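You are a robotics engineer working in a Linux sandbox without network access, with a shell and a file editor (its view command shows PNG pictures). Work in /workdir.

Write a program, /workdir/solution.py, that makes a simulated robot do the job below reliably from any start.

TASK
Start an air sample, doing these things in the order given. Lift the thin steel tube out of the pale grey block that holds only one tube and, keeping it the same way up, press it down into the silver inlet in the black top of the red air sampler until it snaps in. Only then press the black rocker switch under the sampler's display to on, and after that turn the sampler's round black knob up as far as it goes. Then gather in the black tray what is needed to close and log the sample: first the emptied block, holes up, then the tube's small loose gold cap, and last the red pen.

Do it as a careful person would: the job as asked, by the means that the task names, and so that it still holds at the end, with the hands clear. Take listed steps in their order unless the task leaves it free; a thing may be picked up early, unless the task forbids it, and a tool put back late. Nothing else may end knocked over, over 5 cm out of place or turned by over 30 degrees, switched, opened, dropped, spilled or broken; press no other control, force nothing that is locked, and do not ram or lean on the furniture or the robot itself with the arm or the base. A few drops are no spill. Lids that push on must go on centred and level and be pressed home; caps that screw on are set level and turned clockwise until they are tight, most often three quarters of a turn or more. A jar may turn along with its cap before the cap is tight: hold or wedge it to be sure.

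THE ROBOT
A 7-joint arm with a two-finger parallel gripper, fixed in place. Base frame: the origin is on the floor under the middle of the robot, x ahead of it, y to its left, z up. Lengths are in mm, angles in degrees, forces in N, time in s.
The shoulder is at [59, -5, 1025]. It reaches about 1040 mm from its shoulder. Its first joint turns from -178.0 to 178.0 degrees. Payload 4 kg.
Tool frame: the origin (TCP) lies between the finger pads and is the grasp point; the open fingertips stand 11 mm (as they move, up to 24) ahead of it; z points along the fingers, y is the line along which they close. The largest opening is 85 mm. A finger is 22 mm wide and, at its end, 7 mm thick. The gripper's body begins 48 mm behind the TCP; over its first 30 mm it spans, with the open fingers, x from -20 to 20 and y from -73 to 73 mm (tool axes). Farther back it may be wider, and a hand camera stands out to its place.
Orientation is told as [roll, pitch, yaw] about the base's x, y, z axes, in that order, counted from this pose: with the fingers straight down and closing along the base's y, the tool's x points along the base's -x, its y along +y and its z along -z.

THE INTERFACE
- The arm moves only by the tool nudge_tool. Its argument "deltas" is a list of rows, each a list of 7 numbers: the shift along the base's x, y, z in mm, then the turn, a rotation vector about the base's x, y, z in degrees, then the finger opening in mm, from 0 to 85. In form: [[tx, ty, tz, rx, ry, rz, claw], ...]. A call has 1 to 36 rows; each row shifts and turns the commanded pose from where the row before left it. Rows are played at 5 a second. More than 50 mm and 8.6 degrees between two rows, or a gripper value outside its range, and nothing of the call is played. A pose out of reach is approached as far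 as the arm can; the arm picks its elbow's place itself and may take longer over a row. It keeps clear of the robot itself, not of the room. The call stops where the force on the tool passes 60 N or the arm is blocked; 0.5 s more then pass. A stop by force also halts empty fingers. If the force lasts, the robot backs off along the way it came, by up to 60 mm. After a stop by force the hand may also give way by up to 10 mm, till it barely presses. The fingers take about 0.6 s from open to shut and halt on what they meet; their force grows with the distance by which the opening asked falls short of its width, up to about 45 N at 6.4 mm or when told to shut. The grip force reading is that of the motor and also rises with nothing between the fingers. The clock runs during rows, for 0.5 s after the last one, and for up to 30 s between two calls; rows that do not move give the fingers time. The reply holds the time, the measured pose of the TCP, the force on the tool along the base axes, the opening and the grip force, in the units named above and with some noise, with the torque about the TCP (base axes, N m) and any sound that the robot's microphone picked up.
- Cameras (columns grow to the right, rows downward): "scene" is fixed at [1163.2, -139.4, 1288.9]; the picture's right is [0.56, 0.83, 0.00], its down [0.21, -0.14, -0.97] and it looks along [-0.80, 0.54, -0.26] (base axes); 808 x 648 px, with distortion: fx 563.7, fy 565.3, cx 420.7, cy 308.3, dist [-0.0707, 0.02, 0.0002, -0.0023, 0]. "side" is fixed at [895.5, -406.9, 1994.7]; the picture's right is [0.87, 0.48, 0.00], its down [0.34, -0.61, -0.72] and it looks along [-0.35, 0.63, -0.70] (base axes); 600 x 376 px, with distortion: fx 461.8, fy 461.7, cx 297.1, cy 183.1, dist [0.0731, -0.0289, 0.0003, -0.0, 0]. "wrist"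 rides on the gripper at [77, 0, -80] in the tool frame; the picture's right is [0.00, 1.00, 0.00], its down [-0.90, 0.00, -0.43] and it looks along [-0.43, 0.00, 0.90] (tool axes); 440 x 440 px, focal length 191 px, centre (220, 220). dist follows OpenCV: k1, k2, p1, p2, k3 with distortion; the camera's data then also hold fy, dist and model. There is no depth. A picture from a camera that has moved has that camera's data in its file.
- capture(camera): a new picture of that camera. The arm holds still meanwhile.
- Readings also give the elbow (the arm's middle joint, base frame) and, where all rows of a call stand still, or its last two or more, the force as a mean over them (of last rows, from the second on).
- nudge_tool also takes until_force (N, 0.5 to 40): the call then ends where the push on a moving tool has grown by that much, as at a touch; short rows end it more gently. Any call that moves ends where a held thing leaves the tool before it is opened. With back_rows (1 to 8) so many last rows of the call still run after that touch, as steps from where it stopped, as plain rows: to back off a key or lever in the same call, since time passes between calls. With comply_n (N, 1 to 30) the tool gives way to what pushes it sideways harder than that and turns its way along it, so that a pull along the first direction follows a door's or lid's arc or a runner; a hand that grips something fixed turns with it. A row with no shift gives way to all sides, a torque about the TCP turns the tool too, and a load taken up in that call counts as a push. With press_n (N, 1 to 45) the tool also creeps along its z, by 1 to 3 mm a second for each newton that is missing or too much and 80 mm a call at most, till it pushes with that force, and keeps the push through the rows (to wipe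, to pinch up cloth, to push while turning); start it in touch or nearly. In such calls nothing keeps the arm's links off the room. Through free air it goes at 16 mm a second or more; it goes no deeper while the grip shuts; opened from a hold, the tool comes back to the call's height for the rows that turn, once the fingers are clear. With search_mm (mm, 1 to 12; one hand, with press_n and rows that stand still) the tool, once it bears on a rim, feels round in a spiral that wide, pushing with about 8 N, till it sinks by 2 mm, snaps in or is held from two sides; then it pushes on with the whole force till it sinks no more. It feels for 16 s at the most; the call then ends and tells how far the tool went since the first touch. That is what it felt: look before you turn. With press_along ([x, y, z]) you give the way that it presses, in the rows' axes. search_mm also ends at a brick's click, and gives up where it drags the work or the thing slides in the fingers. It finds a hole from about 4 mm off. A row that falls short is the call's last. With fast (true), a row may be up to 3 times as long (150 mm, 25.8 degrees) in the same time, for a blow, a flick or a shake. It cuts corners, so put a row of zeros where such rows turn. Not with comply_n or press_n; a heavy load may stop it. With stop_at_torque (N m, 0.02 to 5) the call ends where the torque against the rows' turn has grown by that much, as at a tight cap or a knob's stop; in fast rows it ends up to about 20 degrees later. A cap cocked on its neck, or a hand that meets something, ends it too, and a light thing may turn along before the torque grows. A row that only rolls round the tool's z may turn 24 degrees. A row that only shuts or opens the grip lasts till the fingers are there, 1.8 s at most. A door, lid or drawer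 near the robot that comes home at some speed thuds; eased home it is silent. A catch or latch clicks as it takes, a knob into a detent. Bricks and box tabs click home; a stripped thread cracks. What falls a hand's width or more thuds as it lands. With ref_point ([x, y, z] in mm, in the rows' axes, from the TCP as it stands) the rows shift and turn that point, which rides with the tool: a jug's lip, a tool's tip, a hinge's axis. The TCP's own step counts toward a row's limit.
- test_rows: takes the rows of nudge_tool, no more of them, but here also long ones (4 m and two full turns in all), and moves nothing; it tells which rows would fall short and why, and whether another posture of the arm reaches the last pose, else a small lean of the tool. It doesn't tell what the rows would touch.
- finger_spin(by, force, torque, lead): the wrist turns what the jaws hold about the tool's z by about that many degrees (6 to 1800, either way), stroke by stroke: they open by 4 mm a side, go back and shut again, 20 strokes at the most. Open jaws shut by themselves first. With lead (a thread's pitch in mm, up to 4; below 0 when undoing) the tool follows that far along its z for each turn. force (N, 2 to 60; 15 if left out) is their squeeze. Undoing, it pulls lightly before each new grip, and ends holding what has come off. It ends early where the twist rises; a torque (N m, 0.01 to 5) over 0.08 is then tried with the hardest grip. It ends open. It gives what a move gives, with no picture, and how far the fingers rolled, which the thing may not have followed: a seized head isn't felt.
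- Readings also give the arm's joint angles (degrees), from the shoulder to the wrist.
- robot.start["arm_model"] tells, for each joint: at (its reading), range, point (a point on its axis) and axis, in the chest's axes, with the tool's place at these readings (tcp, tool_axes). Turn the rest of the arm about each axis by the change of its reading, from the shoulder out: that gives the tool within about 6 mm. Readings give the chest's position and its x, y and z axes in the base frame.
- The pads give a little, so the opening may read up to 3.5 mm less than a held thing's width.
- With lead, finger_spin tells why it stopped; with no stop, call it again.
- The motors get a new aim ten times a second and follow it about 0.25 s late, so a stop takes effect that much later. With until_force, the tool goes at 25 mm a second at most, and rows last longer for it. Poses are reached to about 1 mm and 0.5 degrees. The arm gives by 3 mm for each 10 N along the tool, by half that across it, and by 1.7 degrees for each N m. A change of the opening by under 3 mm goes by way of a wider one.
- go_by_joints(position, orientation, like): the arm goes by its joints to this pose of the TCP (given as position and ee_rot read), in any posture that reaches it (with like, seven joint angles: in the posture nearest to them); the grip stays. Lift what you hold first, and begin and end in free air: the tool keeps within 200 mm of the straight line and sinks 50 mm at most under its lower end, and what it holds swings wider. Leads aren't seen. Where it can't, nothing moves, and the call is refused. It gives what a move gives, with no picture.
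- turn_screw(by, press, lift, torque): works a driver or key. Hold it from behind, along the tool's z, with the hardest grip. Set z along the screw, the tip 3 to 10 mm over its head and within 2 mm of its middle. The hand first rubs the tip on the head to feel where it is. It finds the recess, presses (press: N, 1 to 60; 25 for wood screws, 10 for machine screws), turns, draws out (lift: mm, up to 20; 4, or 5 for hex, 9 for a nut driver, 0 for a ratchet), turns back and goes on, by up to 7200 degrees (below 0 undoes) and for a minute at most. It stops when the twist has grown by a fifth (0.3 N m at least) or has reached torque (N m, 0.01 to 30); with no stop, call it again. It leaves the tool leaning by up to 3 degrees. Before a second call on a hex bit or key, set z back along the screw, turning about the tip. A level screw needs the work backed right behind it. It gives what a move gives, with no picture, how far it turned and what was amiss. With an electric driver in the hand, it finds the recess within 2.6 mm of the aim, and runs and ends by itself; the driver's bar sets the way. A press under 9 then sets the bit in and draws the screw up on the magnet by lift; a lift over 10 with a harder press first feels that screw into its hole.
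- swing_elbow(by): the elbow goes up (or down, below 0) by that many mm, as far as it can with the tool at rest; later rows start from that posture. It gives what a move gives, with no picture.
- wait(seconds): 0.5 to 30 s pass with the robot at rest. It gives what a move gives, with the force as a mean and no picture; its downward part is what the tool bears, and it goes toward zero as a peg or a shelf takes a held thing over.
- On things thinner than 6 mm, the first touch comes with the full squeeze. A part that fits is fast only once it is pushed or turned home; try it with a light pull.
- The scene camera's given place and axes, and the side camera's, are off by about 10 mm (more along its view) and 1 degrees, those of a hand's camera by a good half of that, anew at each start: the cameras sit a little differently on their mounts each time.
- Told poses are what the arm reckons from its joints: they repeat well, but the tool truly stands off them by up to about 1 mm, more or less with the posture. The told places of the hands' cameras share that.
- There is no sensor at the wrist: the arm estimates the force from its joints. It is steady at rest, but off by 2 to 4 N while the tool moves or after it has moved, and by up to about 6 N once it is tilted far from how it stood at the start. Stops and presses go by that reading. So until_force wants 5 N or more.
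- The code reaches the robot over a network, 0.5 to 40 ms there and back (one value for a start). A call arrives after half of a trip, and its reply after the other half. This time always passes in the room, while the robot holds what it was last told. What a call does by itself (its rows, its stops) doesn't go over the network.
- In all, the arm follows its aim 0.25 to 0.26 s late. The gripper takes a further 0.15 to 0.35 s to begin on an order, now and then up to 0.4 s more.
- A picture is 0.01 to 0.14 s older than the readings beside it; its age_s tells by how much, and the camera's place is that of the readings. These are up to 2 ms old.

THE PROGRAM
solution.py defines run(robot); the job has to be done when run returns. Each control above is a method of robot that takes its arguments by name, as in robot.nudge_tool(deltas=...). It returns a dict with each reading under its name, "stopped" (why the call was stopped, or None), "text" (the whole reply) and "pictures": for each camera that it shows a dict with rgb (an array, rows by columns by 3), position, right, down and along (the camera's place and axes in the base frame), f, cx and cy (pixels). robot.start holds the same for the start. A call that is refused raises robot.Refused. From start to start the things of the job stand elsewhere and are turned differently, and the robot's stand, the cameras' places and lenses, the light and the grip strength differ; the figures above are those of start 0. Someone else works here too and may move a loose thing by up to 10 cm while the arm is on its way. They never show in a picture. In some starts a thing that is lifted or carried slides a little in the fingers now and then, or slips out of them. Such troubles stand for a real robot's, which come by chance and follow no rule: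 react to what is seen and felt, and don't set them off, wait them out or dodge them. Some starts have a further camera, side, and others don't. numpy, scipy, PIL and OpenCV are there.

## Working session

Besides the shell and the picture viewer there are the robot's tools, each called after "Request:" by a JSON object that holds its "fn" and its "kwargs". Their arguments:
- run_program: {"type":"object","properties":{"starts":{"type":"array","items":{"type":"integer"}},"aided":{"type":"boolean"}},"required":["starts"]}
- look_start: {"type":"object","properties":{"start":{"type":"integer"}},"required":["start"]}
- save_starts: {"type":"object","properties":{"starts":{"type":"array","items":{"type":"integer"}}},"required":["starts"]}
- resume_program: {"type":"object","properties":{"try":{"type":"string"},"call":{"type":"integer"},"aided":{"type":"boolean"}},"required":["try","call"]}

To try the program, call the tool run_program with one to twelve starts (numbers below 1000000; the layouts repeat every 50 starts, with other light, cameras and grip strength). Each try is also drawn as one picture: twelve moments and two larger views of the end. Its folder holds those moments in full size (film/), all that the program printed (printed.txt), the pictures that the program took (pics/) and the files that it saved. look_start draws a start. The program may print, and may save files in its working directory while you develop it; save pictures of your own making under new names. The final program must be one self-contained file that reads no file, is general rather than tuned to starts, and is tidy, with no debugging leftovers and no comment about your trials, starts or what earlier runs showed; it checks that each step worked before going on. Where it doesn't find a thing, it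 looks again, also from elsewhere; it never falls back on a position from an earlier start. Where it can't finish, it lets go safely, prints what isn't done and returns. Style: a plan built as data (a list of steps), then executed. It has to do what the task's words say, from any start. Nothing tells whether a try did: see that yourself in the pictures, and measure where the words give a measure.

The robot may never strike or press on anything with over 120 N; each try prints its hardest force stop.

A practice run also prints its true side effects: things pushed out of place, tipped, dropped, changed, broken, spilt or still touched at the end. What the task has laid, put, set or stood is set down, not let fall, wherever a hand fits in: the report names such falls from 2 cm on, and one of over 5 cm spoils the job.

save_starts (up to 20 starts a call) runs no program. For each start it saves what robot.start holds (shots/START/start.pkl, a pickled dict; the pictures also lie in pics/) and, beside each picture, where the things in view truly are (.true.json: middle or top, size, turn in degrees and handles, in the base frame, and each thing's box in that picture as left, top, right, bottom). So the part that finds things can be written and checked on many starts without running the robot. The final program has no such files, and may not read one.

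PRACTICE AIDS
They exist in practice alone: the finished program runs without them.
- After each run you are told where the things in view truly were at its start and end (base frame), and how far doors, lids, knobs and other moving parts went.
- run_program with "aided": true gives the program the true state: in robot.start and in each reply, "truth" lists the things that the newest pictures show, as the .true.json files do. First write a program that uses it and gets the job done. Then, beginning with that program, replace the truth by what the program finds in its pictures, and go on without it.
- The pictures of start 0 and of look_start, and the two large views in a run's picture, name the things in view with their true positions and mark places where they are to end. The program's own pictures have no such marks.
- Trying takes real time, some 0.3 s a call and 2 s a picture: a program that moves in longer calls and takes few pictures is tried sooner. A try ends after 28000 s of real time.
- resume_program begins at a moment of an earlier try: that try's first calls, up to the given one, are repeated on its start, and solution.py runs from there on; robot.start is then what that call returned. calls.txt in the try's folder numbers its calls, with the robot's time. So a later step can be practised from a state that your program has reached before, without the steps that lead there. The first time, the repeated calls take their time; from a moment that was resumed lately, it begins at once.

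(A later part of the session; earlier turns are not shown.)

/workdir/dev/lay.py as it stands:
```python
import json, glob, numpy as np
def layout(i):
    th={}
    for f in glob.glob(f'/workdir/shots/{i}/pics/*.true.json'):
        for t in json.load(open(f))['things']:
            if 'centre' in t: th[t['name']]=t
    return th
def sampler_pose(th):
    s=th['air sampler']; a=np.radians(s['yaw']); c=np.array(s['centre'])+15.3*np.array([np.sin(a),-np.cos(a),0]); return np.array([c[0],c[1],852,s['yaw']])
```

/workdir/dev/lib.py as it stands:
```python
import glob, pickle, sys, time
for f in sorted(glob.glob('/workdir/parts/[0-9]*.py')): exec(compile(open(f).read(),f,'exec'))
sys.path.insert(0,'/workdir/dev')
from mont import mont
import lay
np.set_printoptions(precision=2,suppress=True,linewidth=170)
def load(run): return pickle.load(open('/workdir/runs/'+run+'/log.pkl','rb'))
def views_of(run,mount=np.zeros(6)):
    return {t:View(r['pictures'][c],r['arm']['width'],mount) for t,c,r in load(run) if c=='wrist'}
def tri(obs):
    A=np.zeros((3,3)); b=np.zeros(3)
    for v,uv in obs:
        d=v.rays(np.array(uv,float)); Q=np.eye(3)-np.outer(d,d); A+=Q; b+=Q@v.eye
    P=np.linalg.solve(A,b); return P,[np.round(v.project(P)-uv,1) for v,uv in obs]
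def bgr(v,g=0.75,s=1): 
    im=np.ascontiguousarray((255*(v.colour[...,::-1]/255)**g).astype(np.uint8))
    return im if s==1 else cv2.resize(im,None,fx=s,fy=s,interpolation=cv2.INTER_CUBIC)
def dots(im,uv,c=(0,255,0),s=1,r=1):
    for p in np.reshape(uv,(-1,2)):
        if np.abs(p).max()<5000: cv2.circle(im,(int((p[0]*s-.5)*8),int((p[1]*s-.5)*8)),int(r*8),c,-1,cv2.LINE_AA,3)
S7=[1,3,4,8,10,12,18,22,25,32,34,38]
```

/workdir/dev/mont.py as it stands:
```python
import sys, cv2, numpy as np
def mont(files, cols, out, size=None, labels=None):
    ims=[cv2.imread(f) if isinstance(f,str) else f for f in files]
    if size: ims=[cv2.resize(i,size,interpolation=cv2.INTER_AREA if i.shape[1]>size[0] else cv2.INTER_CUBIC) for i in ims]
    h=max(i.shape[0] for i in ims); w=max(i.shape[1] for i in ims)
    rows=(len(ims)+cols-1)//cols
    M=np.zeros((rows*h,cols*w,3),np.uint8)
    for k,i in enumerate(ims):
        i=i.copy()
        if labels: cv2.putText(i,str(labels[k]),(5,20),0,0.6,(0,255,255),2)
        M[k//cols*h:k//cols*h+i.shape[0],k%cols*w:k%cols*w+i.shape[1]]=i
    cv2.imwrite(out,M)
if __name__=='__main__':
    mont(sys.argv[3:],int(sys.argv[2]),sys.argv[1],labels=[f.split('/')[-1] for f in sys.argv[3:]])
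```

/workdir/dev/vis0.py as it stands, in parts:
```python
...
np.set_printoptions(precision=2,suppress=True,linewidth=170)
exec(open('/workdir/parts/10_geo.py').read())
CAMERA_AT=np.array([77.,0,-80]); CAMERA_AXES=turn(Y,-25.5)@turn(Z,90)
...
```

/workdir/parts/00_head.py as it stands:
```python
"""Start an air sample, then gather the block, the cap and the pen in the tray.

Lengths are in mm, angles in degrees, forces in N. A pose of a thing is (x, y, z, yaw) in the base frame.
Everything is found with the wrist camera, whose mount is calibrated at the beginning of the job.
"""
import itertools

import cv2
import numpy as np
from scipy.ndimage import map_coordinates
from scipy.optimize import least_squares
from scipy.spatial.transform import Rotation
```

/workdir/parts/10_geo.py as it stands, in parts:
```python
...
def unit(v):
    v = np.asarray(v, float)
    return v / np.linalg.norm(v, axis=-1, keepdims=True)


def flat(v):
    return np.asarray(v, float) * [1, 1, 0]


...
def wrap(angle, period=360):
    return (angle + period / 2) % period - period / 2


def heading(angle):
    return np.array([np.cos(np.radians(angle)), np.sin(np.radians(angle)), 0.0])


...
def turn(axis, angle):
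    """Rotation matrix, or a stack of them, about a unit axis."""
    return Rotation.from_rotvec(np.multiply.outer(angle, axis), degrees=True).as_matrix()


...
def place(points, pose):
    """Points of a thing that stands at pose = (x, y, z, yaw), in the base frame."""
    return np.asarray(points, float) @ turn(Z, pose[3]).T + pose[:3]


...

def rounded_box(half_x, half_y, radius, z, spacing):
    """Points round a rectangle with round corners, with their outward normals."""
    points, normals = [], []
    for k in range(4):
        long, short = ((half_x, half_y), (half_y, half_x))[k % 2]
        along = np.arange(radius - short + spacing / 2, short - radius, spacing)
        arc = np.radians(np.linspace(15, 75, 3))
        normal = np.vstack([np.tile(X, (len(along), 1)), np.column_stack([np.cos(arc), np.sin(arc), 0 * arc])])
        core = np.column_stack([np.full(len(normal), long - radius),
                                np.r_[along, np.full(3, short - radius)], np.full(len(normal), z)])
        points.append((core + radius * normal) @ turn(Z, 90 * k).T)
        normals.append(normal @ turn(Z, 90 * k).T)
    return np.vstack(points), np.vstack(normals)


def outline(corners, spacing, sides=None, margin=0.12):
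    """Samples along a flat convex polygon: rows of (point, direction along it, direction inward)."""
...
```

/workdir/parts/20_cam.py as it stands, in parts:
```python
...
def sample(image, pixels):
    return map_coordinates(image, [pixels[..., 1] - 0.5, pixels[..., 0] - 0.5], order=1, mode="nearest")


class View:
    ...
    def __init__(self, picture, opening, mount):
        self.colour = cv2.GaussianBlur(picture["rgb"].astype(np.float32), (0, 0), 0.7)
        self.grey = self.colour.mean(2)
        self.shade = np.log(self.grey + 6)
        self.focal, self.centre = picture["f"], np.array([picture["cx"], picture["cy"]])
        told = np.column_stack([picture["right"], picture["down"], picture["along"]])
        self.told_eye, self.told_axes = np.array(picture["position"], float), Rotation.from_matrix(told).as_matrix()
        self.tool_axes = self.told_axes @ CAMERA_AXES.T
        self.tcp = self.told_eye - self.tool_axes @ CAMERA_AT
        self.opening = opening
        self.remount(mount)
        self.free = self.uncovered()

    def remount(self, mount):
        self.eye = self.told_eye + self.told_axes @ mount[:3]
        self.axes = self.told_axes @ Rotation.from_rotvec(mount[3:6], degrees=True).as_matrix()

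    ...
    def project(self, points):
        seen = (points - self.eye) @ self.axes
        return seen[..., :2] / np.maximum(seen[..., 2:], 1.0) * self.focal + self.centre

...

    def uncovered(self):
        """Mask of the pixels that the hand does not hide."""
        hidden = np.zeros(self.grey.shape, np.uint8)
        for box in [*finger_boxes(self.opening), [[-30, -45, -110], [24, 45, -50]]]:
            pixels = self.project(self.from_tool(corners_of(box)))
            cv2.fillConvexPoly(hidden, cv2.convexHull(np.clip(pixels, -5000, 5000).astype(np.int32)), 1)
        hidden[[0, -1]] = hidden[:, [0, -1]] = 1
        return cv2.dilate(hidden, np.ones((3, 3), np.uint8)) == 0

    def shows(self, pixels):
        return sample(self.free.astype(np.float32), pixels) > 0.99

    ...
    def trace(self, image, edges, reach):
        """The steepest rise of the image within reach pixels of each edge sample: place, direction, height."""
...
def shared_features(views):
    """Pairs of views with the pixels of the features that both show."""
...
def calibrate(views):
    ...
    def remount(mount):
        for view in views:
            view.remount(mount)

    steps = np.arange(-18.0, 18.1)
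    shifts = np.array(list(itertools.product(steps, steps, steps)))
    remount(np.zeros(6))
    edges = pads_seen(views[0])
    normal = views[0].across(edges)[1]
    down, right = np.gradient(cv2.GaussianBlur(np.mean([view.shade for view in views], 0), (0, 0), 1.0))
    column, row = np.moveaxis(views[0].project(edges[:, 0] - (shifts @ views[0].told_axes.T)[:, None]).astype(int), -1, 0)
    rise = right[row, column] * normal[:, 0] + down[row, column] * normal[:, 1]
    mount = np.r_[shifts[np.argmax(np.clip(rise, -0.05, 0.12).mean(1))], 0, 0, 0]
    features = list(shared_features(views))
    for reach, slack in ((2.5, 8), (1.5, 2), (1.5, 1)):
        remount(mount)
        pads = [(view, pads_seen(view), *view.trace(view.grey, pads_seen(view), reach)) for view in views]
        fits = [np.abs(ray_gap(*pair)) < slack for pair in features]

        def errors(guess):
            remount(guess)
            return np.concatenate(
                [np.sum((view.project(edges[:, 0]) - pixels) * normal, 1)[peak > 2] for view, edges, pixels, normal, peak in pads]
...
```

View /workdir/dev/a.png

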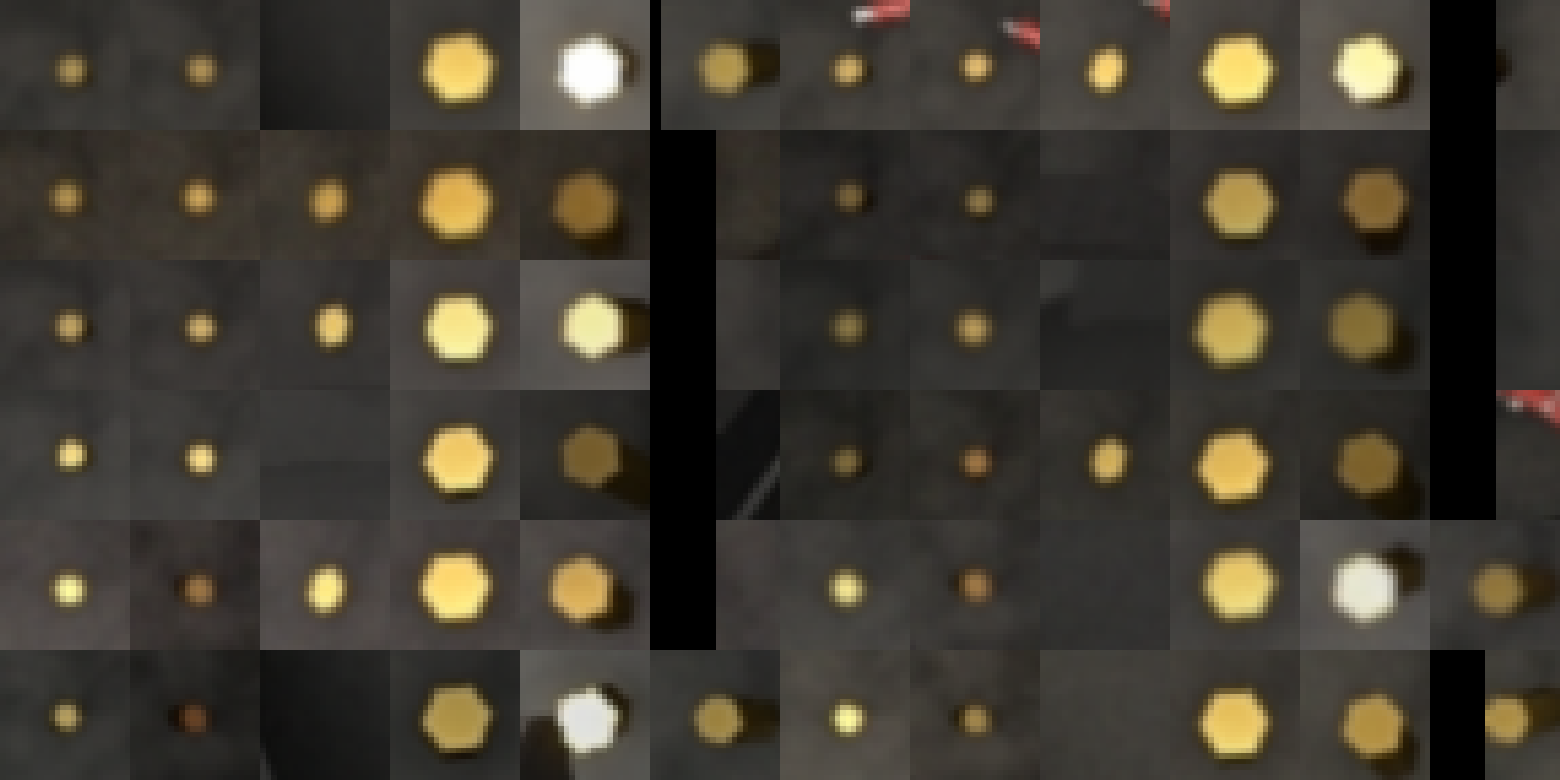

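```bash
cd /workdir && python - <<'E'
import re
s=open('parts/10_geo.py').read()
s=s[:s.index('def rounded_box')]+'''def outline(corners, spacing, margin=0.12):
    """Samples along a flat convex polygon: rows of (point, direction along it, direction inward)."""
    corners = np.asarray(corners, float)
    rows = []
    for a, b in zip(corners, np.roll(corners, -1, 0)):
        along, inward = unit(b - a), corners.mean(0) - a
        inward = unit(inward - along * (inward @ along))
        count = max(2, round(np.linalg.norm(b - a) / spacing))
        rows += [(a + (b - a) * share, along, inward) for share in np.linspace(margin, 1 - margin, count)]
    return np.array(rows)


def rectangle(half_x, half_y, z, x=0.0):
    return [[x - half_x, -half_y, z], [x + half_x, -half_y, z], [x + half_x, half_y, z], [x - half_x, half_y, z]]


def hexagon(across_flats, z):
    return [heading(angle) * across_flats / np.sqrt(3) + Z * z for angle in range(0, 360, 60)]


def placed_edges(edges, pose):
    moved = edges @ turn(Z, pose[3]).T
    moved[:, 0] += pose[:3]
    return moved


'''
open('parts/10_geo.py','w').write(s)
s=open('parts/00_head.py').read().replace('import itertools\n','import itertools\nfrom collections import namedtuple\n')
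open('parts/00_head.py','w').write(s)
s=open('parts/20_cam.py').read()
s=s.replace('''        self.shade = np.log(self.grey + 6)
''','''        red, green, blue = np.moveaxis(self.colour, 2, 0)
        self.shade = np.log(self.grey + 6)
        self.redness = (red - np.maximum(green, blue)) / (red + 25)
        self.goldness = (np.minimum(red, green) - blue) / (red + 25)
        self.glow = np.log(red + 6)
''').replace('''        self.remount(mount)
        self.free = self.uncovered()
''','''        self.remount(mount)
        self.mask_hand()
''').replace('''    def uncovered(self):
        """Mask of the pixels that the hand does not hide."""
''','''    def mask_hand(self):
        """Mark the pixels that the hand does not hide as free."""
''').replace('return cv2.dilate(hidden, np.ones((3, 3), np.uint8)) == 0','self.free = 1 - cv2.dilate(hidden, np.ones((3, 3), np.uint8)).astype(np.float32)').replace('sample(self.free.astype(np.float32), pixels)','sample(self.free, pixels)')
s=s.replace('''    features = list(shared_features(views))
''','''    remount(mount)
    for view in views:
        view.mask_hand()
    features = list(shared_features(views))
''')
open('parts/20_cam.py','w').write(s)
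E
cat > parts/30_find.py <<'E'
# ---------------------------------------------------------------- the things, and finding them

BENCH = 852.0
SAMPLER_HALF = np.array([99.2, 69.7])
SAMPLER_CORNER = 24.0
INLET = np.array([0.0, 0.0, 346.0])
HOLE_PITCH = 42.0

# edges: rows of (point, along, toward the bright side, side from which it shows) in the thing's frame;
# channel and contrast: the picture in which they show, and how strongly; cell and step: the scan's grid.
Shape = namedtuple("Shape", "edges channel contrast cell step period")


def edges_of(corners, spacing, margin=0.12, bright=1, seen_from=0, lean=0.0):
    """Edges of a level polygon, bright inside (1) or outside (-1), seen from within (-1), without (1) or above (0)."""
    point, along, inward = np.moveaxis(outline(corners, spacing, margin), 1, 0)
    return np.stack([point, along, bright * (inward + lean * Z), -seen_from * inward + (seen_from == 0) * Z], 1)


SHAPES = {
    "sampler": Shape(np.vstack([edges_of(rectangle(*SAMPLER_HALF, z), 20, 0.18, bright, 1, 3.0)
                                for z, bright in ((127.5, 1), (291.7, -1))]), "redness", 0.3, 8, 7.5, 180),
    "inlet": Shape(edges_of(hexagon(18, INLET[2]), 5, 0.3), "shade", 0.6, 2, 15, 60),
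    "block": Shape(np.vstack([edges_of(rectangle(65, 21, 30), 14, seen_from=-1), edges_of(rectangle(65, 21, 0), 28, seen_from=1)]
                             + [edges_of(rectangle(6.3, 6.3, 30, x * HOLE_PITCH), 9, 0.35, -1) for x in (-1, 0, 1)]),
                   "shade", 0.5, 4, 6, 180),
    "cap": Shape(edges_of(hexagon(11, 12), 5, 0.3), "glow", 0.45, 2, 15, 60),
    "pen": Shape(edges_of(rectangle(34, 4.6, 6), 9, 0.2), "redness", 0.2, 3, 6, 180),
    "tray": Shape(np.vstack([edges_of(rectangle(130, 95, 50), 25, 0.2, -1, -1), edges_of(rectangle(130, 95, 0), 25, 0.2, -1, 1)]),
                  "shade", 0.4, 8, 6, 180),
}


def scan(views, shape, centre, span, count):
    """The poses within span of a centre at which the shape's edges stand out most in the views."""
    half, rim = int(span / shape.cell), int(np.linalg.norm(shape.edges[:, 0, :2], axis=1).max() / shape.cell) + 3
    steps = np.arange(-half - rim, half + rim + 1) * shape.cell
    grid = np.stack(np.meshgrid(steps + centre[0], steps + centre[1], [BENCH], indexing="ij"), -1)[:, :, 0]
    yaws = np.arange(0, shape.period, shape.step)
    total = np.zeros((len(yaws), 2 * half + 1, 2 * half + 1), np.float32)

    def window(level, offset):
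        i, j = np.round(offset[:2] / shape.cell).astype(int) + rim
        return level[i:i + 2 * half + 1, j:j + 2 * half + 1]

    for view, z in itertools.product(views, np.unique(shape.edges[:, 0, 2])):
        pixels = view.project(grid + Z * z)
        level = sample(getattr(view, shape.channel), pixels) / shape.contrast
        shown = view.shows(pixels)
        to_eye = np.moveaxis(view.eye - window(grid, 0 * Z) - Z * z, -1, 0).astype(np.float32)
        for score, yaw in zip(total, yaws):
            for point, _, bright, facing in shape.edges[shape.edges[:, 0, 2] == z] @ turn(Z, yaw).T:
                light, dark = point + np.outer([1, -1], unit(flat(bright))) * shape.cell
                seen = window(shown, light) & window(shown, dark)
                if facing[2] == 0:
                    seen &= to_eye[0] * np.float32(facing[0]) + to_eye[1] * np.float32(facing[1]) > point @ facing
                score += np.clip(window(level, light) - window(level, dark), -1, 1) * seen
    for _ in range(count):
        k, i, j = np.unravel_index(np.argmax(total), total.shape)
        yield np.r_[grid[i + rim, j + rim], yaws[k]]
        total[:, max(i - rim // 2, 0):i + rim // 2 + 1, max(j - rim // 2, 0):j + rim // 2 + 1] = -np.inf


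def fit(views, shape, pose):
    """Draw a pose onto the edges in the views. Returns it, the share of its edges that match, and their number."""
    for reach in (1.2 * shape.cell, 0.6 * shape.cell, 0):
        traced, wanted = [], 0
        for view in views:
            edges = placed_edges(shape.edges, pose)
            pixels, normal, peak = view.trace(getattr(view, shape.channel), edges,
                                              max(1.5, round(reach * view.focal / np.linalg.norm(view.eye - pose[:3]))))
            seen = view.shows(pixels) & (np.sum(unit(view.eye - edges[:, 0]) * edges[:, 3], 1) > 0.02)
            found = seen & (peak > 0.15 * shape.contrast)
            traced.append((view, shape.edges[found, 0], pixels[found], normal[found]))
            wanted += seen.sum()

        def errors(guess):
            return np.concatenate([np.sum((view.project(place(points, np.insert(guess, 2, pose[2]))) - pixels) * normal, 1)
                                   for view, points, pixels, normal in traced])

        if sum(len(points) for _, points, _, _ in traced) < 6:
            return pose, 0.0, 0
        result = least_squares(errors, np.delete(pose, 2), loss="cauchy", f_scale=0.6)
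        pose = np.insert(result.x, 2, pose[2])
    matched = np.sum(np.abs(result.fun) < 1)
    return pose, matched / wanted, matched


E
cat > dev/t12.py <<'E'
exec(open('dev/lib.py').read())
M=pickle.load(open('dev/m7.pkl','rb'))
def true_pose(T,n):
    if n in('sampler','inlet'): return lay.sampler_pose(T)
    t=T[dict(block='tube block',cap='tube cap',pen='pen',tray='black tray')[n]]; return np.r_[t['centre'][:2],852,t['yaw']]
if __name__=='__main__':
 for n in sys.argv[1].split(','):
  sh=SHAPES[n]
  for s in S7:
    V=views_of(f'007_start{s}',M[s][1]); T=lay.layout(s); P=true_pose(T,n); out=f'{n} {s:2d}'
    near=dict(sampler=('s0','s1'),inlet=('s0',),block=('b0',),cap=('c0',),pen=('p0',),tray=('t0',))[n]
    for tags,c,span in ((('ov-5','ov35','ov70'),[450,200],520),(near,P+[30,-20,0,0],150)):
        vs=[V[k] for k in tags]; t=time.time()
        if n=='inlet' and span>200: continue
        R=[fit(vs,sh._replace(channel='shade') if 0 else sh,p) for p in scan(vs,sh._replace(channel='goldness',contrast=0.15) if n=='cap' and span>200 else sh,c,span,3)]
        e=(R[0][0]-P)[:3]@turn(Z,P[3])
        out+=f' | {e[0]:6.1f} {e[1]:6.1f} {wrap(R[0][0][3]-P[3],sh.period):5.1f} '+' '.join(f'{r[1]:.2f}/{r[2]:<3d}' for r in R)+f' {time.time()-t:.1f}s'
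    print(out)
E
python dev/t12.py sampler,inlet,block,cap,pen,tray
```

```text
sampler  1 |    4.7    4.1  -0.1 0.65/34  0.00/0   0.10/6   0.6s |   -3.0   -1.7   0.3 0.50/27  0.00/0   0.00/0   0.4s
sampler  3 | -889.3  -35.2  -0.1 0.00/0   0.00/0   0.13/9   0.4s | 1986.6   85.1   2.3 0.00/0   0.10/7   0.00/0   0.2s
sampler  4 |   -2.3    6.4  -0.3 0.56/34  0.00/0   0.16/9   0.4s |  623.9   90.8   5.9 0.00/0   0.00/0   0.00/0   0.2s
sampler  8 |   -4.0    0.8  -0.4 0.53/30  0.00/0   0.24/9   0.4s |    2.6    0.6  -0.2 0.58/28  0.00/0   0.00/0   0.3s
sampler 10 |    1.8    2.8  -0.4 0.59/34  0.00/0   0.00/0   0.4s |    1.3   -2.6  -0.7 0.55/26  0.00/0   0.00/0   0.2s
sampler 12 |    1.8    3.7  -0.3 0.49/33  0.00/0   0.11/6   0.5s |   -4.2    3.5   0.1 0.60/31  0.00/0   0.00/0   0.2s
sampler 18 |    1.9   -1.4  -0.5 0.55/35  0.00/0   0.00/0   0.5s |   -3.1   -1.0  -0.6 0.50/26  0.00/0   0.00/0   0.2s
sampler 22 |   -6.1    1.2  -0.2 0.53/23  0.00/0   0.19/11  0.5s |  -29.8   30.9 -89.9 0.39/20  0.00/0   0.00/0   0.2s
sampler 25 |    1.8   -2.9  -0.2 0.47/27  0.00/0   0.00/0   0.4s | 23040.5 -1822.7  85.6 0.00/0   0.00/0   0.00/0   0.2s
sampler 32 |   -2.9    0.8  -0.0 0.44/32  0.00/0   0.00/0   0.5s |  660.4 -36365.4  87.6 0.00/0   0.00/0   0.00/0   0.2s
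sampler 34 |   -0.3   -0.3  -2.7 0.38/18  0.29/15  0.59/16  0.5s | -1280.1  -65.0   2.0 0.00/0   0.00/0   0.00/0   0.2s
sampler 38 |   -0.1   -0.8   0.4 0.46/29  0.15/8   0.00/0   0.5s |    1.0    2.3   0.5 0.49/30  0.00/0   0.00/0   0.3s
inlet  1 |    0.5    0.9 -27.3 1.00/12  0.58/7   0.00/0   0.0s
inlet  3 |    0.7    0.1  28.0 1.00/12  0.58/7   0.42/5   0.0s
inlet  4 |   -0.6    2.1 -24.8 0.92/11  0.67/8   0.33/4   0.0s
inlet  8 |   -0.3   -1.6 -29.0 1.00/12  0.50/6   0.50/6   0.1s
inlet 10 |   -0.7    0.8  14.7 1.00/12  0.33/4   0.50/6   0.0s
inlet 12 |   -1.6    0.9  -4.7 1.00/12  0.50/6   0.58/7   0.0s
inlet 18 |   -0.1    0.5  25.6 1.00/12  0.42/5   0.50/6   0.0s
inlet 22 |   -2.3   -0.7  25.5 1.00/12  0.50/6   0.58/7   0.1s
inlet 25 |    2.5    0.3 -18.9 1.00/12  0.50/6   0.42/5   0.1s
inlet 32 |    0.2   -0.0   4.2 1.00/12  0.58/7   0.42/5   0.0s
inlet 34 |   -0.4   -0.4  27.3 1.00/12  0.50/6   0.42/5   0.0s
inlet 38 |   -1.8    2.7 -16.2 1.00/12  0.50/6   0.50/6   0.0s
block  1 |    1.2   -0.2   0.4 0.87/76  0.57/49  0.56/47  0.9s |    0.7    0.2  -0.0 0.83/34  0.58/25  0.55/24  0.1s
block  3 |    0.9    0.1  -0.3 0.94/50  0.59/39  0.30/34  0.9s |    0.8    0.4   0.4 0.95/41  0.60/26  0.53/23  0.1s
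block  4 |    0.3    1.1   0.6 0.78/67  0.57/49  0.42/36  0.9s |    0.3    0.3  -0.4 0.74/32  0.49/21  0.51/22  0.1s
block  8 | -258.6 -543.4  38.0 0.23/21  0.14/18  0.25/33  1.0s |   -0.7   -0.9  -0.4 0.79/37  0.47/22  0.47/22  0.1s
block 10 |  499.3 -393.1 -60.6 0.29/35  0.24/30  0.22/27  0.9s |    0.3    0.1   0.0 0.95/42  0.55/24  0.63/27  0.1s
block 12 |    0.3   -2.8  -0.2 0.76/65  0.55/47  0.48/41  0.9s |    0.5   -2.1   0.4 0.74/28  0.47/18  0.40/17  0.1s
block 18 |    0.0    0.9   0.3 0.99/80  0.67/54  0.34/44  1.0s |    0.3    1.1   0.2 0.98/42  0.65/28  0.58/25  0.1s
block 22 |   -1.5    1.1  -0.2 0.98/83  0.62/53  0.73/52  1.0s |   -1.5   -0.3  -0.8 0.87/41  0.55/26  0.55/26  0.1s
block 25 |    0.6    1.5   0.3 0.90/111 0.59/73  0.54/67  1.0s |   -1.6    3.6   0.5 0.95/41  0.61/27  0.65/28  0.1s
block 32 |   -0.2    2.3   0.3 0.78/102 0.54/68  0.44/57  0.9s |    0.1    2.1  -0.7 0.68/30  0.50/22  0.47/20  0.1s
block 34 |   -0.6    0.2   0.5 0.98/126 0.65/84  0.71/82  0.9s |   -0.3    0.3   0.3 1.00/43  0.59/26  0.63/27  0.1s
block 38 |   -2.1   -1.1   0.1 0.96/108 0.58/71  0.65/67  0.9s |   -2.2   -0.3  -0.2 0.98/42  0.63/27  0.53/23  0.1s
cap  1 |    1.9   -0.7 -16.5 0.89/32  0.92/33  0.92/33  0.2s |    1.1   -1.6 -16.9 0.42/5   0.50/6   0.50/6   0.0s
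cap  3 |  310.9  332.4  23.3 0.42/15  0.36/13  0.39/14  0.2s |    0.7    0.3 -19.2 0.58/7   0.67/8   0.67/8   0.0s
cap  4 |   -0.6    0.5 -14.1 0.75/18  0.17/6   0.19/7   0.2s |   -0.0    0.6 -19.2 0.42/5   0.67/8   0.67/8   0.1s
cap  8 |  310.8  332.8  20.0 0.31/11  0.31/11  0.31/11  0.2s |    1.6   -1.3 -17.5 0.50/6   0.67/8   0.75/9   0.0s
cap 10 |  312.2  330.2 -22.9 0.36/13  0.42/15  0.31/11  0.2s |    1.2    0.0 -17.8 0.58/7   0.50/6   0.42/5   0.1s
cap 12 |   -1.5   -1.6 -14.8 0.69/25  0.69/25  0.64/23  0.2s |   -1.7   -1.7 -20.0 0.42/5   0.50/6   0.50/6   0.1s
cap 18 |  210.7  323.4 -24.7 0.42/15  0.28/10  0.44/16  0.2s |    0.9    0.9 -15.1 0.50/6   0.58/7   0.50/6   0.1s
cap 22 |    0.3   -1.6 -13.3 1.00/36  0.31/11  1.00/36  0.2s |    1.0   -1.3 -14.2 0.50/6   0.67/8   0.33/4   0.1s
cap 25 |   -0.1    0.9  29.2 0.89/32  0.89/32  0.92/33  0.2s |   -0.8    0.9  29.6 0.50/6   0.75/9   0.67/8   0.0s
cap 32 |   -1.5   -1.1   0.5 0.64/23  0.64/23  0.67/24  0.2s |   -0.1    1.6 -28.6 0.50/6   0.58/7   0.42/5   0.1s
cap 34 |   -0.4   -0.2  28.9 1.00/36  1.00/36  1.00/36  0.2s |    0.2   -0.1 -29.4 0.75/9   0.50/6   0.67/8   0.0s
cap 38 |    0.5   -1.8  -0.6 1.00/36  1.00/36  0.97/35  0.2s |    1.1   -1.1 -29.8 0.67/8   0.58/7   0.58/7   0.0s
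pen  1 |  -29.2    6.7   2.7 0.55/33  0.58/35  0.00/0   0.3s |  -13.9    3.0   0.4 0.50/10  0.50/10  0.00/0   0.1s
pen  3 |  -30.6    4.7   2.0 0.68/41  0.38/23  0.00/0   0.3s |  -29.1    0.9  -5.6 0.65/13  0.00/0   0.00/0   0.1s
pen  4 |  -28.7   -0.2 -14.5 0.55/22  0.57/23  0.30/18  0.3s |  -13.4    0.6  -4.0 0.50/10  0.00/0   0.30/6   0.0s
pen  8 |  -29.0    4.3  -0.8 0.53/21  0.00/0   0.35/14  0.3s |  -27.7    2.3  -0.5 0.80/16  0.00/0   0.00/0   0.0s
pen 10 |  -29.2    5.3   0.4 0.50/30  0.50/30  0.30/18  0.4s |  -13.5    3.1  -0.3 0.50/10  0.00/0   0.30/6   0.1s
pen 12 |  -26.0   -0.0 -15.8 0.42/25  0.46/27  0.42/25  0.4s |  -28.0   -0.1  -5.1 0.50/10  0.00/0   0.00/0   0.1s
pen 18 |  -27.4    3.8  -0.5 0.51/21  0.00/0   0.00/0   0.3s |  -12.6    2.2   0.3 0.65/13  0.00/0   0.30/6   0.0s
pen 22 |  -28.5    4.6  -0.3 0.52/31  0.52/31  0.33/20  0.3s |  -27.8    1.8  -4.4 0.45/9   0.45/9   0.00/0   0.1s
pen 25 |  -29.5    6.6   2.0 0.70/42  0.57/29  0.35/21  0.3s |  -30.8    1.9   1.9 0.70/14  0.00/0   0.00/0   0.1s
pen 32 |  -30.2   -2.4   0.4 0.50/30  0.50/30  0.32/19  0.3s |  -11.7    2.8   0.3 0.50/10  0.00/0   0.30/6   0.1s
pen 34 |  -29.8    5.8   2.5 0.78/47  0.80/48  0.75/45  0.4s |  -14.0    2.4   0.4 0.65/13  0.00/0   0.00/0   0.1s
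pen 38 |  -29.0    5.9   1.0 0.55/22  0.42/17  0.00/0   0.3s |  -29.4    1.3   0.1 0.50/10  0.00/0   0.25/5   0.1s
tray  1 |    3.7    5.1   0.3 0.48/52  0.37/33  0.41/35  0.6s |    3.8   -2.8   0.2 0.53/19  0.58/14  0.62/16  0.1s
tray  3 |    2.8    3.1  -0.3 0.62/46  0.29/24  0.33/36  0.6s |   -3.1    3.0  -0.4 0.50/18  0.48/12  0.48/12  0.1s
tray  4 |    5.5    3.7  -0.5 0.65/57  0.35/26  0.28/25  0.6s |    5.4    2.6  -0.4 0.50/18  0.42/11  0.21/6   0.1s
tray  8 |    3.1    2.9  -0.2 0.55/56  0.45/29  0.17/18  0.6s |    3.7   -1.7  -0.1 0.50/18  0.00/0   0.31/8   0.1s
tray 10 |    2.9    2.6  -0.5 0.53/52  0.33/28  0.18/19  0.6s |    3.1    2.1  -0.6 0.50/18  0.00/0   0.00/0   0.1s
tray 12 |    1.6    5.7   1.3 0.46/47  0.27/24  0.19/20  0.6s |   -4.6   -3.9   0.4 0.50/18  0.39/14  0.38/10  0.1s
tray 18 |    2.3    3.5  -0.2 0.49/42  0.51/46  0.40/36  0.6s |   -1.8   -0.3  -1.0 0.47/17  0.00/0   0.22/8   0.1s
tray 22 |   -0.1   12.1  -5.3 0.44/43  0.33/33  0.39/30  0.6s |   -2.3    4.7  -0.3 0.58/21  0.00/0   0.36/13  0.1s
tray 25 | -561.4  344.4 -32.3 0.13/13  0.44/15  0.19/18  0.6s |   -4.3    4.6   0.2 0.53/19  0.44/15  0.36/12  0.1s
tray 32 |   -3.4    3.6   0.5 0.69/27  0.00/0   0.17/17  0.6s |   -3.5    3.2  -0.3 0.50/18  0.00/0   0.00/0   0.1s
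tray 34 |    2.8   -3.1   0.2 0.70/32  0.16/14  0.24/21  0.6s |    1.2   -0.3  -2.0 0.33/12  0.26/9   0.00/0   0.1s
tray 38 | -545.1  177.3 -20.6 0.19/20  0.47/23  0.54/31  0.6s |    2.8    1.8   0.4 0.50/18  0.00/0   0.00/0   0.1s
```

```bash
cd /workdir && python - <<'E'
s=open('parts/20_cam.py').read()
s=s.replace('''        self.shade = np.log(self.grey + 6)
        self.redness = (red - np.maximum(green, blue)) / (red + 25)
        self.goldness = (np.minimum(red, green) - blue) / (red + 25)
        self.glow = np.log(red + 6)
''','''        self.redness = red - np.maximum(green, blue)
        self.goldness = np.minimum(red, green) - blue
''').replace('np.mean([view.shade for view in views], 0)','np.mean([np.log(view.grey + 10) for view in views], 0)')
open('parts/20_cam.py','w').write(s)
s=open('parts/30_find.py').read()
a=s.index('SHAPES = {')
s=s[:a]+'''SHAPES = {
    "sampler": Shape(np.vstack([edges_of(rectangle(*SAMPLER_HALF, z), 20, 0.18, bright, 1, 3.0)
                                for z, bright in ((127.5, 1), (291.7, -1))]), "redness", 0.7, 8, 7.5, 180),
    "inlet": Shape(edges_of(hexagon(18, INLET[2]), 5, 0.3), "grey", 0.6, 2, 15, 60),
    "block": Shape(np.vstack([edges_of(rectangle(65, 21, 30), 14, seen_from=-1), edges_of(rectangle(65, 21, 0), 28, seen_from=1)]
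                             + [edges_of(rectangle(6.3, 6.3, 30, x * HOLE_PITCH), 9, 0.35, -1) for x in (-1, 0, 1)]),
                   "grey", 0.5, 4, 6, 180),
    "cap": Shape(edges_of(hexagon(11, 12), 5, 0.3), "grey", 0.4, 2, 15, 60),
    "far cap": Shape(edges_of(hexagon(11, 12), 5, 0.3), "goldness", 0.35, 3, 30, 60),
    "pen": Shape(edges_of(rectangle(34, 4.6, 6), 9, 0.2), "redness", 0.4, 3, 6, 180),
    "tray": Shape(np.vstack([edges_of(rectangle(130, 95, 50), 25, 0.2, -1, -1), edges_of(rectangle(130, 95, 0), 25, 0.2, -1, 1)]),
                  "grey", 0.4, 8, 6, 180),
}


def scan(views, shape, centre, span, count):
    """The poses within span of a centre at which the shape's edges stand out most in the views."""
    half, rim = int(span / shape.cell), int(np.linalg.norm(shape.edges[:, 0, :2], axis=1).max() / shape.cell) + 3
    steps = np.arange(-half - rim, half + rim + 1) * shape.cell
    grid = np.stack(np.meshgrid(steps + centre[0], steps + centre[1], [BENCH], indexing="ij"), -1)[:, :, 0]
    yaws = np.arange(0, shape.period, shape.step)
    total, number = np.zeros((2, len(yaws), 2 * half + 1, 2 * half + 1), np.float32)

    def window(level, offset):
        i, j = np.round(offset[:2] / shape.cell).astype(int) + rim
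        return level[i:i + 2 * half + 1, j:j + 2 * half + 1]

    for view, z in itertools.product(views, np.unique(shape.edges[:, 0, 2])):
        pixels = view.project(grid + Z * z)
        level, shown = sample(getattr(view, shape.channel), pixels), view.shows(pixels)
        scale = (sample(view.grey, pixels) + 6) * np.float32(shape.contrast / 2)
        to_eye = np.moveaxis(view.eye - window(grid, 0 * Z), -1, 0).astype(np.float32)
        for k, yaw in enumerate(yaws):
            for point, _, bright, facing in shape.edges[shape.edges[:, 0, 2] == z] @ turn(Z, yaw).T:
                light, dark = point + np.outer([1, -1], unit(flat(bright))) * shape.cell
                seen = window(shown, light) & window(shown, dark)
                if facing[2] == 0:
                    seen &= to_eye[0] * np.float32(facing[0]) + to_eye[1] * np.float32(facing[1]) > point @ facing
                rise = (window(level, light) - window(level, dark)) / (window(scale, light) + window(scale, dark))
                total[k] += np.clip(rise, -1, 1) * seen
                number[k] += seen
    total /= number + 0.3 * len(shape.edges)
    for _ in range(count):
        k, i, j = np.unravel_index(np.argmax(total), total.shape)
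        yield np.r_[grid[i + rim, j + rim], yaws[k]]
        total[:, max(i - rim // 2, 0):i + rim // 2 + 1, max(j - rim // 2, 0):j + rim // 2 + 1] = -np.inf


def fit(views, shape, first, level_known=True):
    """Draw a pose onto the edges in the views. Returns it, the share of its edges that match, and their number."""
    pose, firmness = first, np.array([0.02, 0.02, 30 if level_known else 0.1, 0.01])
    for reach in (1.3 * shape.cell, 0.6 * shape.cell, 0):
        traced, wanted = [], 0
        for view in views:
            edges = placed_edges(shape.edges, pose)
            pixels, normal, peak = view.trace(getattr(view, shape.channel), edges,
                                              max(1.5, round(reach * view.focal / np.linalg.norm(view.eye - edges[0, 0]))))
            seen = view.shows(pixels) & (np.sum(unit(view.eye - edges[:, 0]) * edges[:, 3], 1) > 0.02)
            found = seen & (peak > 0.15 * shape.contrast * (sample(view.grey, pixels) + 6))
            traced.append((view, shape.edges[found, 0], pixels[found], normal[found]))
            wanted += seen.sum()

        def errors(guess):
            return np.concatenate([np.sum((view.project(place(points, guess)) - pixels) * normal, 1)
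                                   for view, points, pixels, normal in traced] + [(guess - first) * firmness])

        result = least_squares(errors, pose, loss="cauchy", f_scale=0.5 + reach / 8)
        pose = result.x
    matched = np.sum(np.abs(result.fun[:-4]) < 1)
    return pose, matched / max(wanted, 1), matched


'''
open('parts/30_find.py','w').write(s)
s=open('dev/t12.py').read()
s=s.replace("""R=[fit(vs,sh._replace(channel='shade') if 0 else sh,p) for p in scan(vs,sh._replace(channel='goldness',contrast=0.15) if n=='cap' and span>200 else sh,c,span,3)]""","""sh=SHAPES['far cap' if n=='cap' and span>200 else n]; R=[fit(vs,sh,p) for p in scan(vs,sh,c,span,3)]""")
open('dev/t12.py','w').write(s)
E
cat > dev/t13.py <<'E'
exec(open('dev/t12.py').read().split('if __name__')[0])
# fit dimensions of tray, pen, inlet, cap
def dims(n,make,d0,tags,off=0):
    out=[]
    for s in S7:
        V=views_of(f'007_start{s}',M[s][1]); P=true_pose(lay.layout(s),n); P[:3]+=heading(P[3])*off
        if n in('inlet','cap'): P=fit([V[k] for k in tags],SHAPES[n],next(scan([V[k] for k in tags],SHAPES[n],P,10,1)))[0]
        x=np.r_[P[[0,1,3]],d0]; sh=SHAPES[n]
        for reach in (6,4,2,1.5) if n in('tray','pen') else (2,1.5):
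            tr=[]
            for k in tags:
                v=V[k]; E=placed_edges(make(*x[3:]),np.r_[x[:2],852,x[2]]); px,nr,pk=v.trace(getattr(v,sh.channel),E,reach)
                tr.append((v,px,nr,v.shows(px)&(np.sum(unit(v.eye-E[:,0])*E[:,3],1)>0.02)&(pk>2)))
            f=lambda y:np.concatenate([np.sum((v.project(place(make(*y[3:])[:,0],np.r_[y[:2],852,y[2]]))-px)*nr,1)[ok] for v,px,nr,ok in tr]+[(y[3:]-d0)*0.01])
            r=least_squares(f,x,loss='cauchy',f_scale=.7); x=r.x
        out.append(np.r_[((np.r_[x[:2],852]-true_pose(lay.layout(s),n)[:3])@turn(Z,P[3]))[:2],x[3:],np.median(np.abs(r.fun))])
    print(n,np.median(out,0),np.std(out,0))
def scaled(E,h0,h,z):
    E=E.copy(); E[:,0,:2]*=np.array(h)/h0; E[:,0,2]=z; return E
A=edges_of(rectangle(130,95,50),25,.2,-1,-1); B=edges_of(rectangle(130,95,0),25,.2,-1,1)
dims('tray',lambda a,b,c,d:np.vstack([scaled(A,[130,95],[a,b],50),scaled(B,[130,95],[c,d],0)]),np.array([130,95,130,95.]),('t0','ov35','ov-5','ov70','p0'))
C=edges_of(rectangle(34,4.6,6),9,.2)
dims('pen',lambda a,b:scaled(C,[34,4.6],[a,b],6),np.array([40,4.6]),('p0','c0'),-21)
D=edges_of(hexagon(18,346),5,.3)
dims('inlet',lambda a,z:scaled(D,[18,18],[a,a],z),np.array([18,346.]),('s0','s1'))
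F=edges_of(hexagon(11,12),5,.3)
dims('cap',lambda a,z:scaled(F,[11,11],[a,a],z),np.array([11,12.]),('c0','p0'))
E
python dev/t13.py
```

```text
tray [  0.42   0.1  127.49  92.66 126.38  90.99   0.22] [1.19 1.14 0.37 0.24 2.02 5.98 0.02]
pen [-21.64   1.26  40.88   4.9    0.19] [0.79 0.49 0.41 0.25 0.09]
inlet [  0.09  -0.    16.55 345.53   0.13] [0.77 1.08 0.42 0.78 0.03]
cap [-0.2  -0.05 12.12 11.83  0.09] [0.64 0.52 0.26 0.54 0.03]
```

```bash
cd /workdir && sed -i 's/rectangle(130, 95, 50)/rectangle(127.5, 92.7, 50)/; s/rectangle(130, 95, 0)/rectangle(126.5, 91.5, 0)/; s/rectangle(34, 4.6, 6)/rectangle(40.9, 4.9, 6)/; s/hexagon(18, INLET/hexagon(16.5, INLET/; s/hexagon(11, 12)/hexagon(12, 12)/g' parts/30_find.py && python dev/t12.py sampler,inlet,block,cap,pen,tray | cut -c1-150
```

```text
sampler  1 |    0.1    0.8   0.1 1.00/52  0.33/12  0.33/21  0.6s |   -0.5    0.1   0.2 1.00/54  0.54/15  0.15/10  0.2s
sampler  3 |    1.7   -0.9   0.2 0.94/47  0.47/20  0.37/17  0.6s |  -14.4   -0.9   0.2 1.00/39  0.52/24  0.46/13  0.2s
sampler  4 |   -0.3    1.4  -0.7 0.98/60  0.42/25  0.44/24  0.6s |  -14.2    0.4  -0.6 1.00/36  0.75/18  0.25/12  0.2s
sampler  8 |   -0.2   -1.3  -0.2 1.00/56  0.21/8   0.34/20  0.6s |    0.2   -0.6  -0.2 0.90/43  0.56/10  0.43/12  0.2s
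sampler 10 |   -0.4    0.1  -0.4 1.00/58  0.38/17  0.25/16  0.6s |   -0.2   -0.1  -0.3 1.00/45  0.60/15  0.33/7   0.2s
sampler 12 |   -0.7    1.9  -0.4 0.91/61  0.40/17  0.30/20  0.6s |   -0.9    2.1  -0.2 0.92/48  0.42/15  0.40/8   0.2s
sampler 18 |   -0.4    0.0  -0.6 0.93/57  0.32/20  0.21/12  0.6s |   -1.0    0.2  -0.5 0.98/51  0.50/11  0.30/6   0.3s
sampler 22 |   -2.1   -0.5   0.1 0.86/43  0.36/19  0.25/14  0.6s |  -30.9    7.2 -89.7 0.76/19  0.46/11  0.42/5   0.2s
sampler 25 |    0.7   -0.6  -0.2 0.98/57  0.46/24  0.44/28  0.6s |  -28.3    0.1   0.2 0.89/34  0.59/27  0.31/8   0.2s
sampler 32 |   -0.2   -0.1  -0.2 0.91/68  0.30/17  0.26/17  0.6s |   29.0   -2.4  89.2 0.80/20  0.32/9   0.25/4   0.2s
sampler 34 |   -0.4    0.2   0.2 1.00/47  0.37/10  0.49/25  0.6s |   13.0    0.5   0.4 0.93/26  0.41/14  0.25/10  0.3s
sampler 38 |   -1.8    1.3   0.4 1.00/64  0.39/21  0.33/19  0.6s |   -0.2    0.6   0.5 1.00/61  0.67/20  0.37/14  0.2s
inlet  1 |    0.1    0.6 -27.7 1.00/12  0.58/7   0.33/4   0.0s
inlet  3 |    0.4   -0.0  24.9 1.00/12  0.58/7   0.38/3   0.0s
inlet  4 |   -0.7    2.1  29.7 1.00/12  0.58/7   0.33/4   0.1s
inlet  8 |   -0.0   -1.3  28.8 1.00/12  0.50/6   0.50/6   0.0s
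inlet 10 |   -0.3    0.6  19.8 1.00/12  0.42/5   0.33/4   0.0s
inlet 12 |   -1.2    1.3  28.5 1.00/12  0.50/6   0.33/4   0.1s
inlet 18 |   -0.7    0.3  27.2 1.00/12  0.50/6   0.42/5   0.0s
inlet 22 |   -2.2   -0.8  29.1 1.00/12  0.50/6   0.33/4   0.0s
inlet 25 |    2.5    0.2  26.2 1.00/12  0.50/6   0.50/6   0.0s
inlet 32 |   -0.3   -0.3  29.1 1.00/12  0.50/6   0.42/5   0.0s
inlet 34 |   -0.3   -0.1 -19.6 1.00/12  0.58/7   0.50/6   0.0s
inlet 38 |   -1.6    2.4 -24.7 1.00/12  1.00/5   1.00/4   0.0s
block  1 |    0.8   -1.0  -0.1 0.99/86  0.63/55  0.64/54  1.3s |    0.4   -0.2   0.1 0.95/39  0.65/28  0.57/25  0.2s
block  3 |    0.7    0.8   0.0 1.00/53  0.61/40  0.36/24  1.3s |    0.7    0.5   0.4 0.95/41  0.60/26  0.58/25  0.2s
block  4 |    0.9    0.3  -0.1 0.94/81  0.65/56  0.59/51  1.3s |    0.5   -0.2  -0.4 0.95/41  0.60/26  0.65/28  0.1s
block  8 | -258.4 -542.3  38.9 0.22/20  0.21/9   0.34/10  1.3s |   -0.9   -0.7  -0.3 0.91/43  0.55/26  0.57/27  0.2s
block 10 |  483.3 -365.7 -59.5 0.27/31  0.38/6   0.26/12  1.3s |    0.3   -0.1   0.3 0.98/43  0.63/27  0.55/24  0.1s
block 12 |    0.7   -1.3  -0.0 0.93/80  0.63/54  0.60/52  1.2s |    0.6   -1.5   0.4 0.97/37  0.58/22  0.61/23  0.1s
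block 18 |    0.1    1.4   0.2 0.95/77  0.72/48  0.63/51  1.2s |    0.5    1.0   0.2 0.98/42  0.65/28  0.58/25  0.1s
block 22 |   -1.8    0.7  -0.5 0.95/81  0.72/51  0.60/52  1.3s |   -1.6   -0.0  -0.5 0.94/44  0.60/28  0.57/27  0.2s
block 25 |    0.6    1.0   0.1 0.97/120 0.62/77  0.60/74  1.3s |   -1.8    3.3   0.8 0.98/42  0.61/27  0.65/28  0.2s
block 32 |    0.1    1.3  -0.5 0.99/129 0.64/81  0.62/80  1.3s |    0.0    1.4  -0.8 0.98/43  0.63/27  0.55/24  0.2s
block 34 |   -0.5   -0.1   0.4 0.98/127 0.71/82  0.66/85  1.3s |   -0.3    0.2   0.4 0.98/42  0.63/27  0.59/26  0.1s
block 38 |   -2.4   -1.3  -0.3 0.94/105 0.62/64  0.59/72  1.2s |   -2.3   -0.5  -0.2 0.95/41  0.60/26  0.53/23  0.1s
cap  1 |    1.8   -0.9  11.8 1.00/36  0.38/12  0.33/12  0.1s |    0.7   -0.3 -26.8 1.00/12  0.75/9   0.67/8   0.0s
cap  3 |   -0.3   -0.5   8.4 1.00/24  0.33/12  1.00/24  0.1s |    0.0   -0.3 -24.4 1.00/12  0.58/7   0.50/6   0.0s
cap  4 |    0.3   -1.0  11.3 1.00/24  1.00/24  1.00/24  0.1s |    0.1   -0.7 -28.4 1.00/12  0.58/7   0.75/9   0.1s
cap  8 |    1.6   -0.4 -17.5 1.00/24  0.33/12  0.38/9   0.1s |    0.9   -0.4  29.9 1.00/12  0.58/7   0.75/9   0.0s
cap 10 |    1.2    0.1   3.2 1.00/24  0.35/12  0.39/12  0.1s |    0.4   -0.2 -28.4 1.00/12  0.67/8   0.50/6   0.0s
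cap 12 |   -1.4   -0.5  12.4 1.00/36  0.39/14  0.44/16  0.1s |   -1.4   -0.6 -22.4 1.00/12  0.50/6   0.33/4   0.1s
cap 18 |    0.5    0.7  -9.1 1.00/24  0.33/12  0.33/12  0.1s |    0.4    0.4  28.8 1.00/12  0.58/7   0.50/6   0.0s
cap 22 |    0.3   -1.7   8.9 1.00/36  0.39/14  0.33/12  0.1s |   -0.1   -1.3 -26.7 1.00/12  0.58/7   0.67/8   0.0s
cap 25 |   -0.2    0.4   0.2 0.94/34  0.25/6   0.38/9   0.1s |   -1.1   -0.2  28.2 1.00/12  0.75/9   0.58/7   0.0s
cap 32 |   -0.7   -0.3 -27.0 1.00/36  1.00/36  0.29/7   0.1s |   -0.4    0.5 -28.4 1.00/12  0.67/8   0.58/7   0.0s
cap 34 |   -0.4   -0.5 -23.9 1.00/36  0.25/6   0.29/7   0.1s |   -0.1   -0.3  29.1 1.00/12  0.75/9   0.67/8   0.0s
cap 38 |    0.8   -2.2  28.2 1.00/36  0.29/7   0.42/10  0.1s |    0.4   -1.5  27.2 1.00/12  0.67/8   0.58/7   0.0s
pen  1 |  -21.7    2.2  -2.1 0.97/64  0.56/37  0.58/38  0.6s |  -22.1    1.4  -0.2 1.00/22  0.64/14  0.55/12  0.1s
pen  3 |  -22.7    1.3  -1.6 0.98/65  0.69/41  0.58/38  0.5s |  -22.1    1.0  -1.5 1.00/22  0.64/14  0.55/12  0.1s
pen  4 |  -21.7    1.1  -1.4 1.00/44  0.68/32  0.61/27  0.5s |  -21.7    1.2  -0.5 1.00/22  0.64/14  0.64/14  0.1s
pen  8 |  -20.5    1.1  -1.5 1.00/44  0.61/27  0.55/24  0.5s |  -20.5    1.2  -1.5 1.00/22  0.55/12  0.59/13  0.1s
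pen 10 |  -21.9    1.7  -0.3 1.00/66  0.71/47  0.61/40  0.5s |  -22.1    1.6  -0.4 1.00/22  0.64/14  0.64/14  0.1s
pen 12 |  -20.5    0.7   1.2 0.94/60  0.73/48  0.57/33  0.5s |  -20.5    0.1  -0.1 1.00/22  0.64/14  0.64/14  0.1s
pen 18 |  -20.7    1.7  -0.5 1.00/44  0.67/22  0.58/30  0.5s |  -21.1    1.3  -0.7 1.00/22  0.64/14  0.64/14  0.1s
pen 22 |  -21.3    1.0  -0.2 1.00/66  0.77/47  0.68/45  0.5s |  -21.2    1.2  -0.7 1.00/22  0.64/14  0.59/13  0.1s
pen 25 |  -21.6    1.9  -2.1 0.87/53  0.67/34  0.53/35  0.5s |  -23.0    0.9  -1.0 1.00/22  0.64/14  0.55/12  0.1s
pen 32 |  -20.0    1.7   0.1 1.00/66  0.73/48  0.62/41  0.5s |  -20.5    1.3  -0.2 1.00/22  0.64/14  0.64/14  0.1s
pen 34 |  -21.4    2.3  -1.6 0.91/60  0.62/41  0.64/42  0.5s |  -22.1    0.9  -1.2 1.00/22  0.64/14  0.64/14  0.1s
pen 38 |  -20.8    3.0   0.5 1.00/44  0.70/28  0.61/27  0.5s |  -21.5    2.5   0.3 1.00/22  0.64/14  0.59/13  0.1s
tray  1 |    0.8    0.2   0.4 0.97/99  0.50/39  0.35/29  0.7s |    0.4   -0.4   0.2 1.00/34  0.62/15  0.56/14  0.1s
tray  3 |    0.6    0.3  -0.2 1.00/70  0.51/40  0.30/14  0.7s |    0.4    0.9  -0.2 0.97/33  0.50/12  0.44/11  0.2s
tray  4 |    2.7    0.1  -0.5 0.96/81  0.25/14  0.36/30  0.7s |    2.4   -0.8  -0.5 0.91/31  0.50/13  0.48/12  0.2s
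tray  8 |    0.5    0.1  -0.2 0.98/94  0.56/33  0.36/35  0.7s |    0.9    0.9  -0.1 1.00/34  0.34/10  0.39/12  0.1s
tray 10 |    0.7    0.2  -0.5 0.99/93  0.57/46  0.39/40  0.7s |    1.2   -0.1  -0.5 0.88/30  0.41/11  0.37/10  0.2s
tray 12 |   -1.4   -0.2   0.6 0.91/90  0.49/42  0.35/36  0.7s |   -1.6   -1.1   0.5 1.00/34  0.29/8   0.61/11  0.1s
tray 18 |   -0.2    0.9  -0.2 0.96/77  0.46/39  0.60/21  0.6s |    0.1    1.5   0.0 0.97/33  0.48/10  0.39/13  0.1s
tray 22 |    0.3    1.0  -0.6 0.92/85  0.58/41  0.40/22  0.7s |    1.2    2.0  -0.1 0.97/33  0.47/9   0.44/12  0.1s
tray 25 |   -2.1    0.9  -0.1 1.00/31  0.30/16  0.12/2   0.7s |   -1.6    1.7   0.1 1.00/34  0.38/12  0.32/10  0.1s
tray 32 |   -0.5    0.2   0.1 1.00/38  0.38/21  0.31/16  0.7s |   -1.1    0.3  -0.3 0.97/33  0.44/12  0.42/14  0.1s
tray 34 |    0.9   -0.3   0.4 0.98/43  0.47/24  0.42/25  0.7s |    1.6   -0.5   0.0 0.85/29  0.29/9   0.46/13  0.2s
tray 38 |   -2.0   -1.4   0.3 0.81/38  0.36/19  0.23/9   0.7s |   -1.3   -1.8   0.9 0.97/33  0.48/12  0.34/11  0.1s
```

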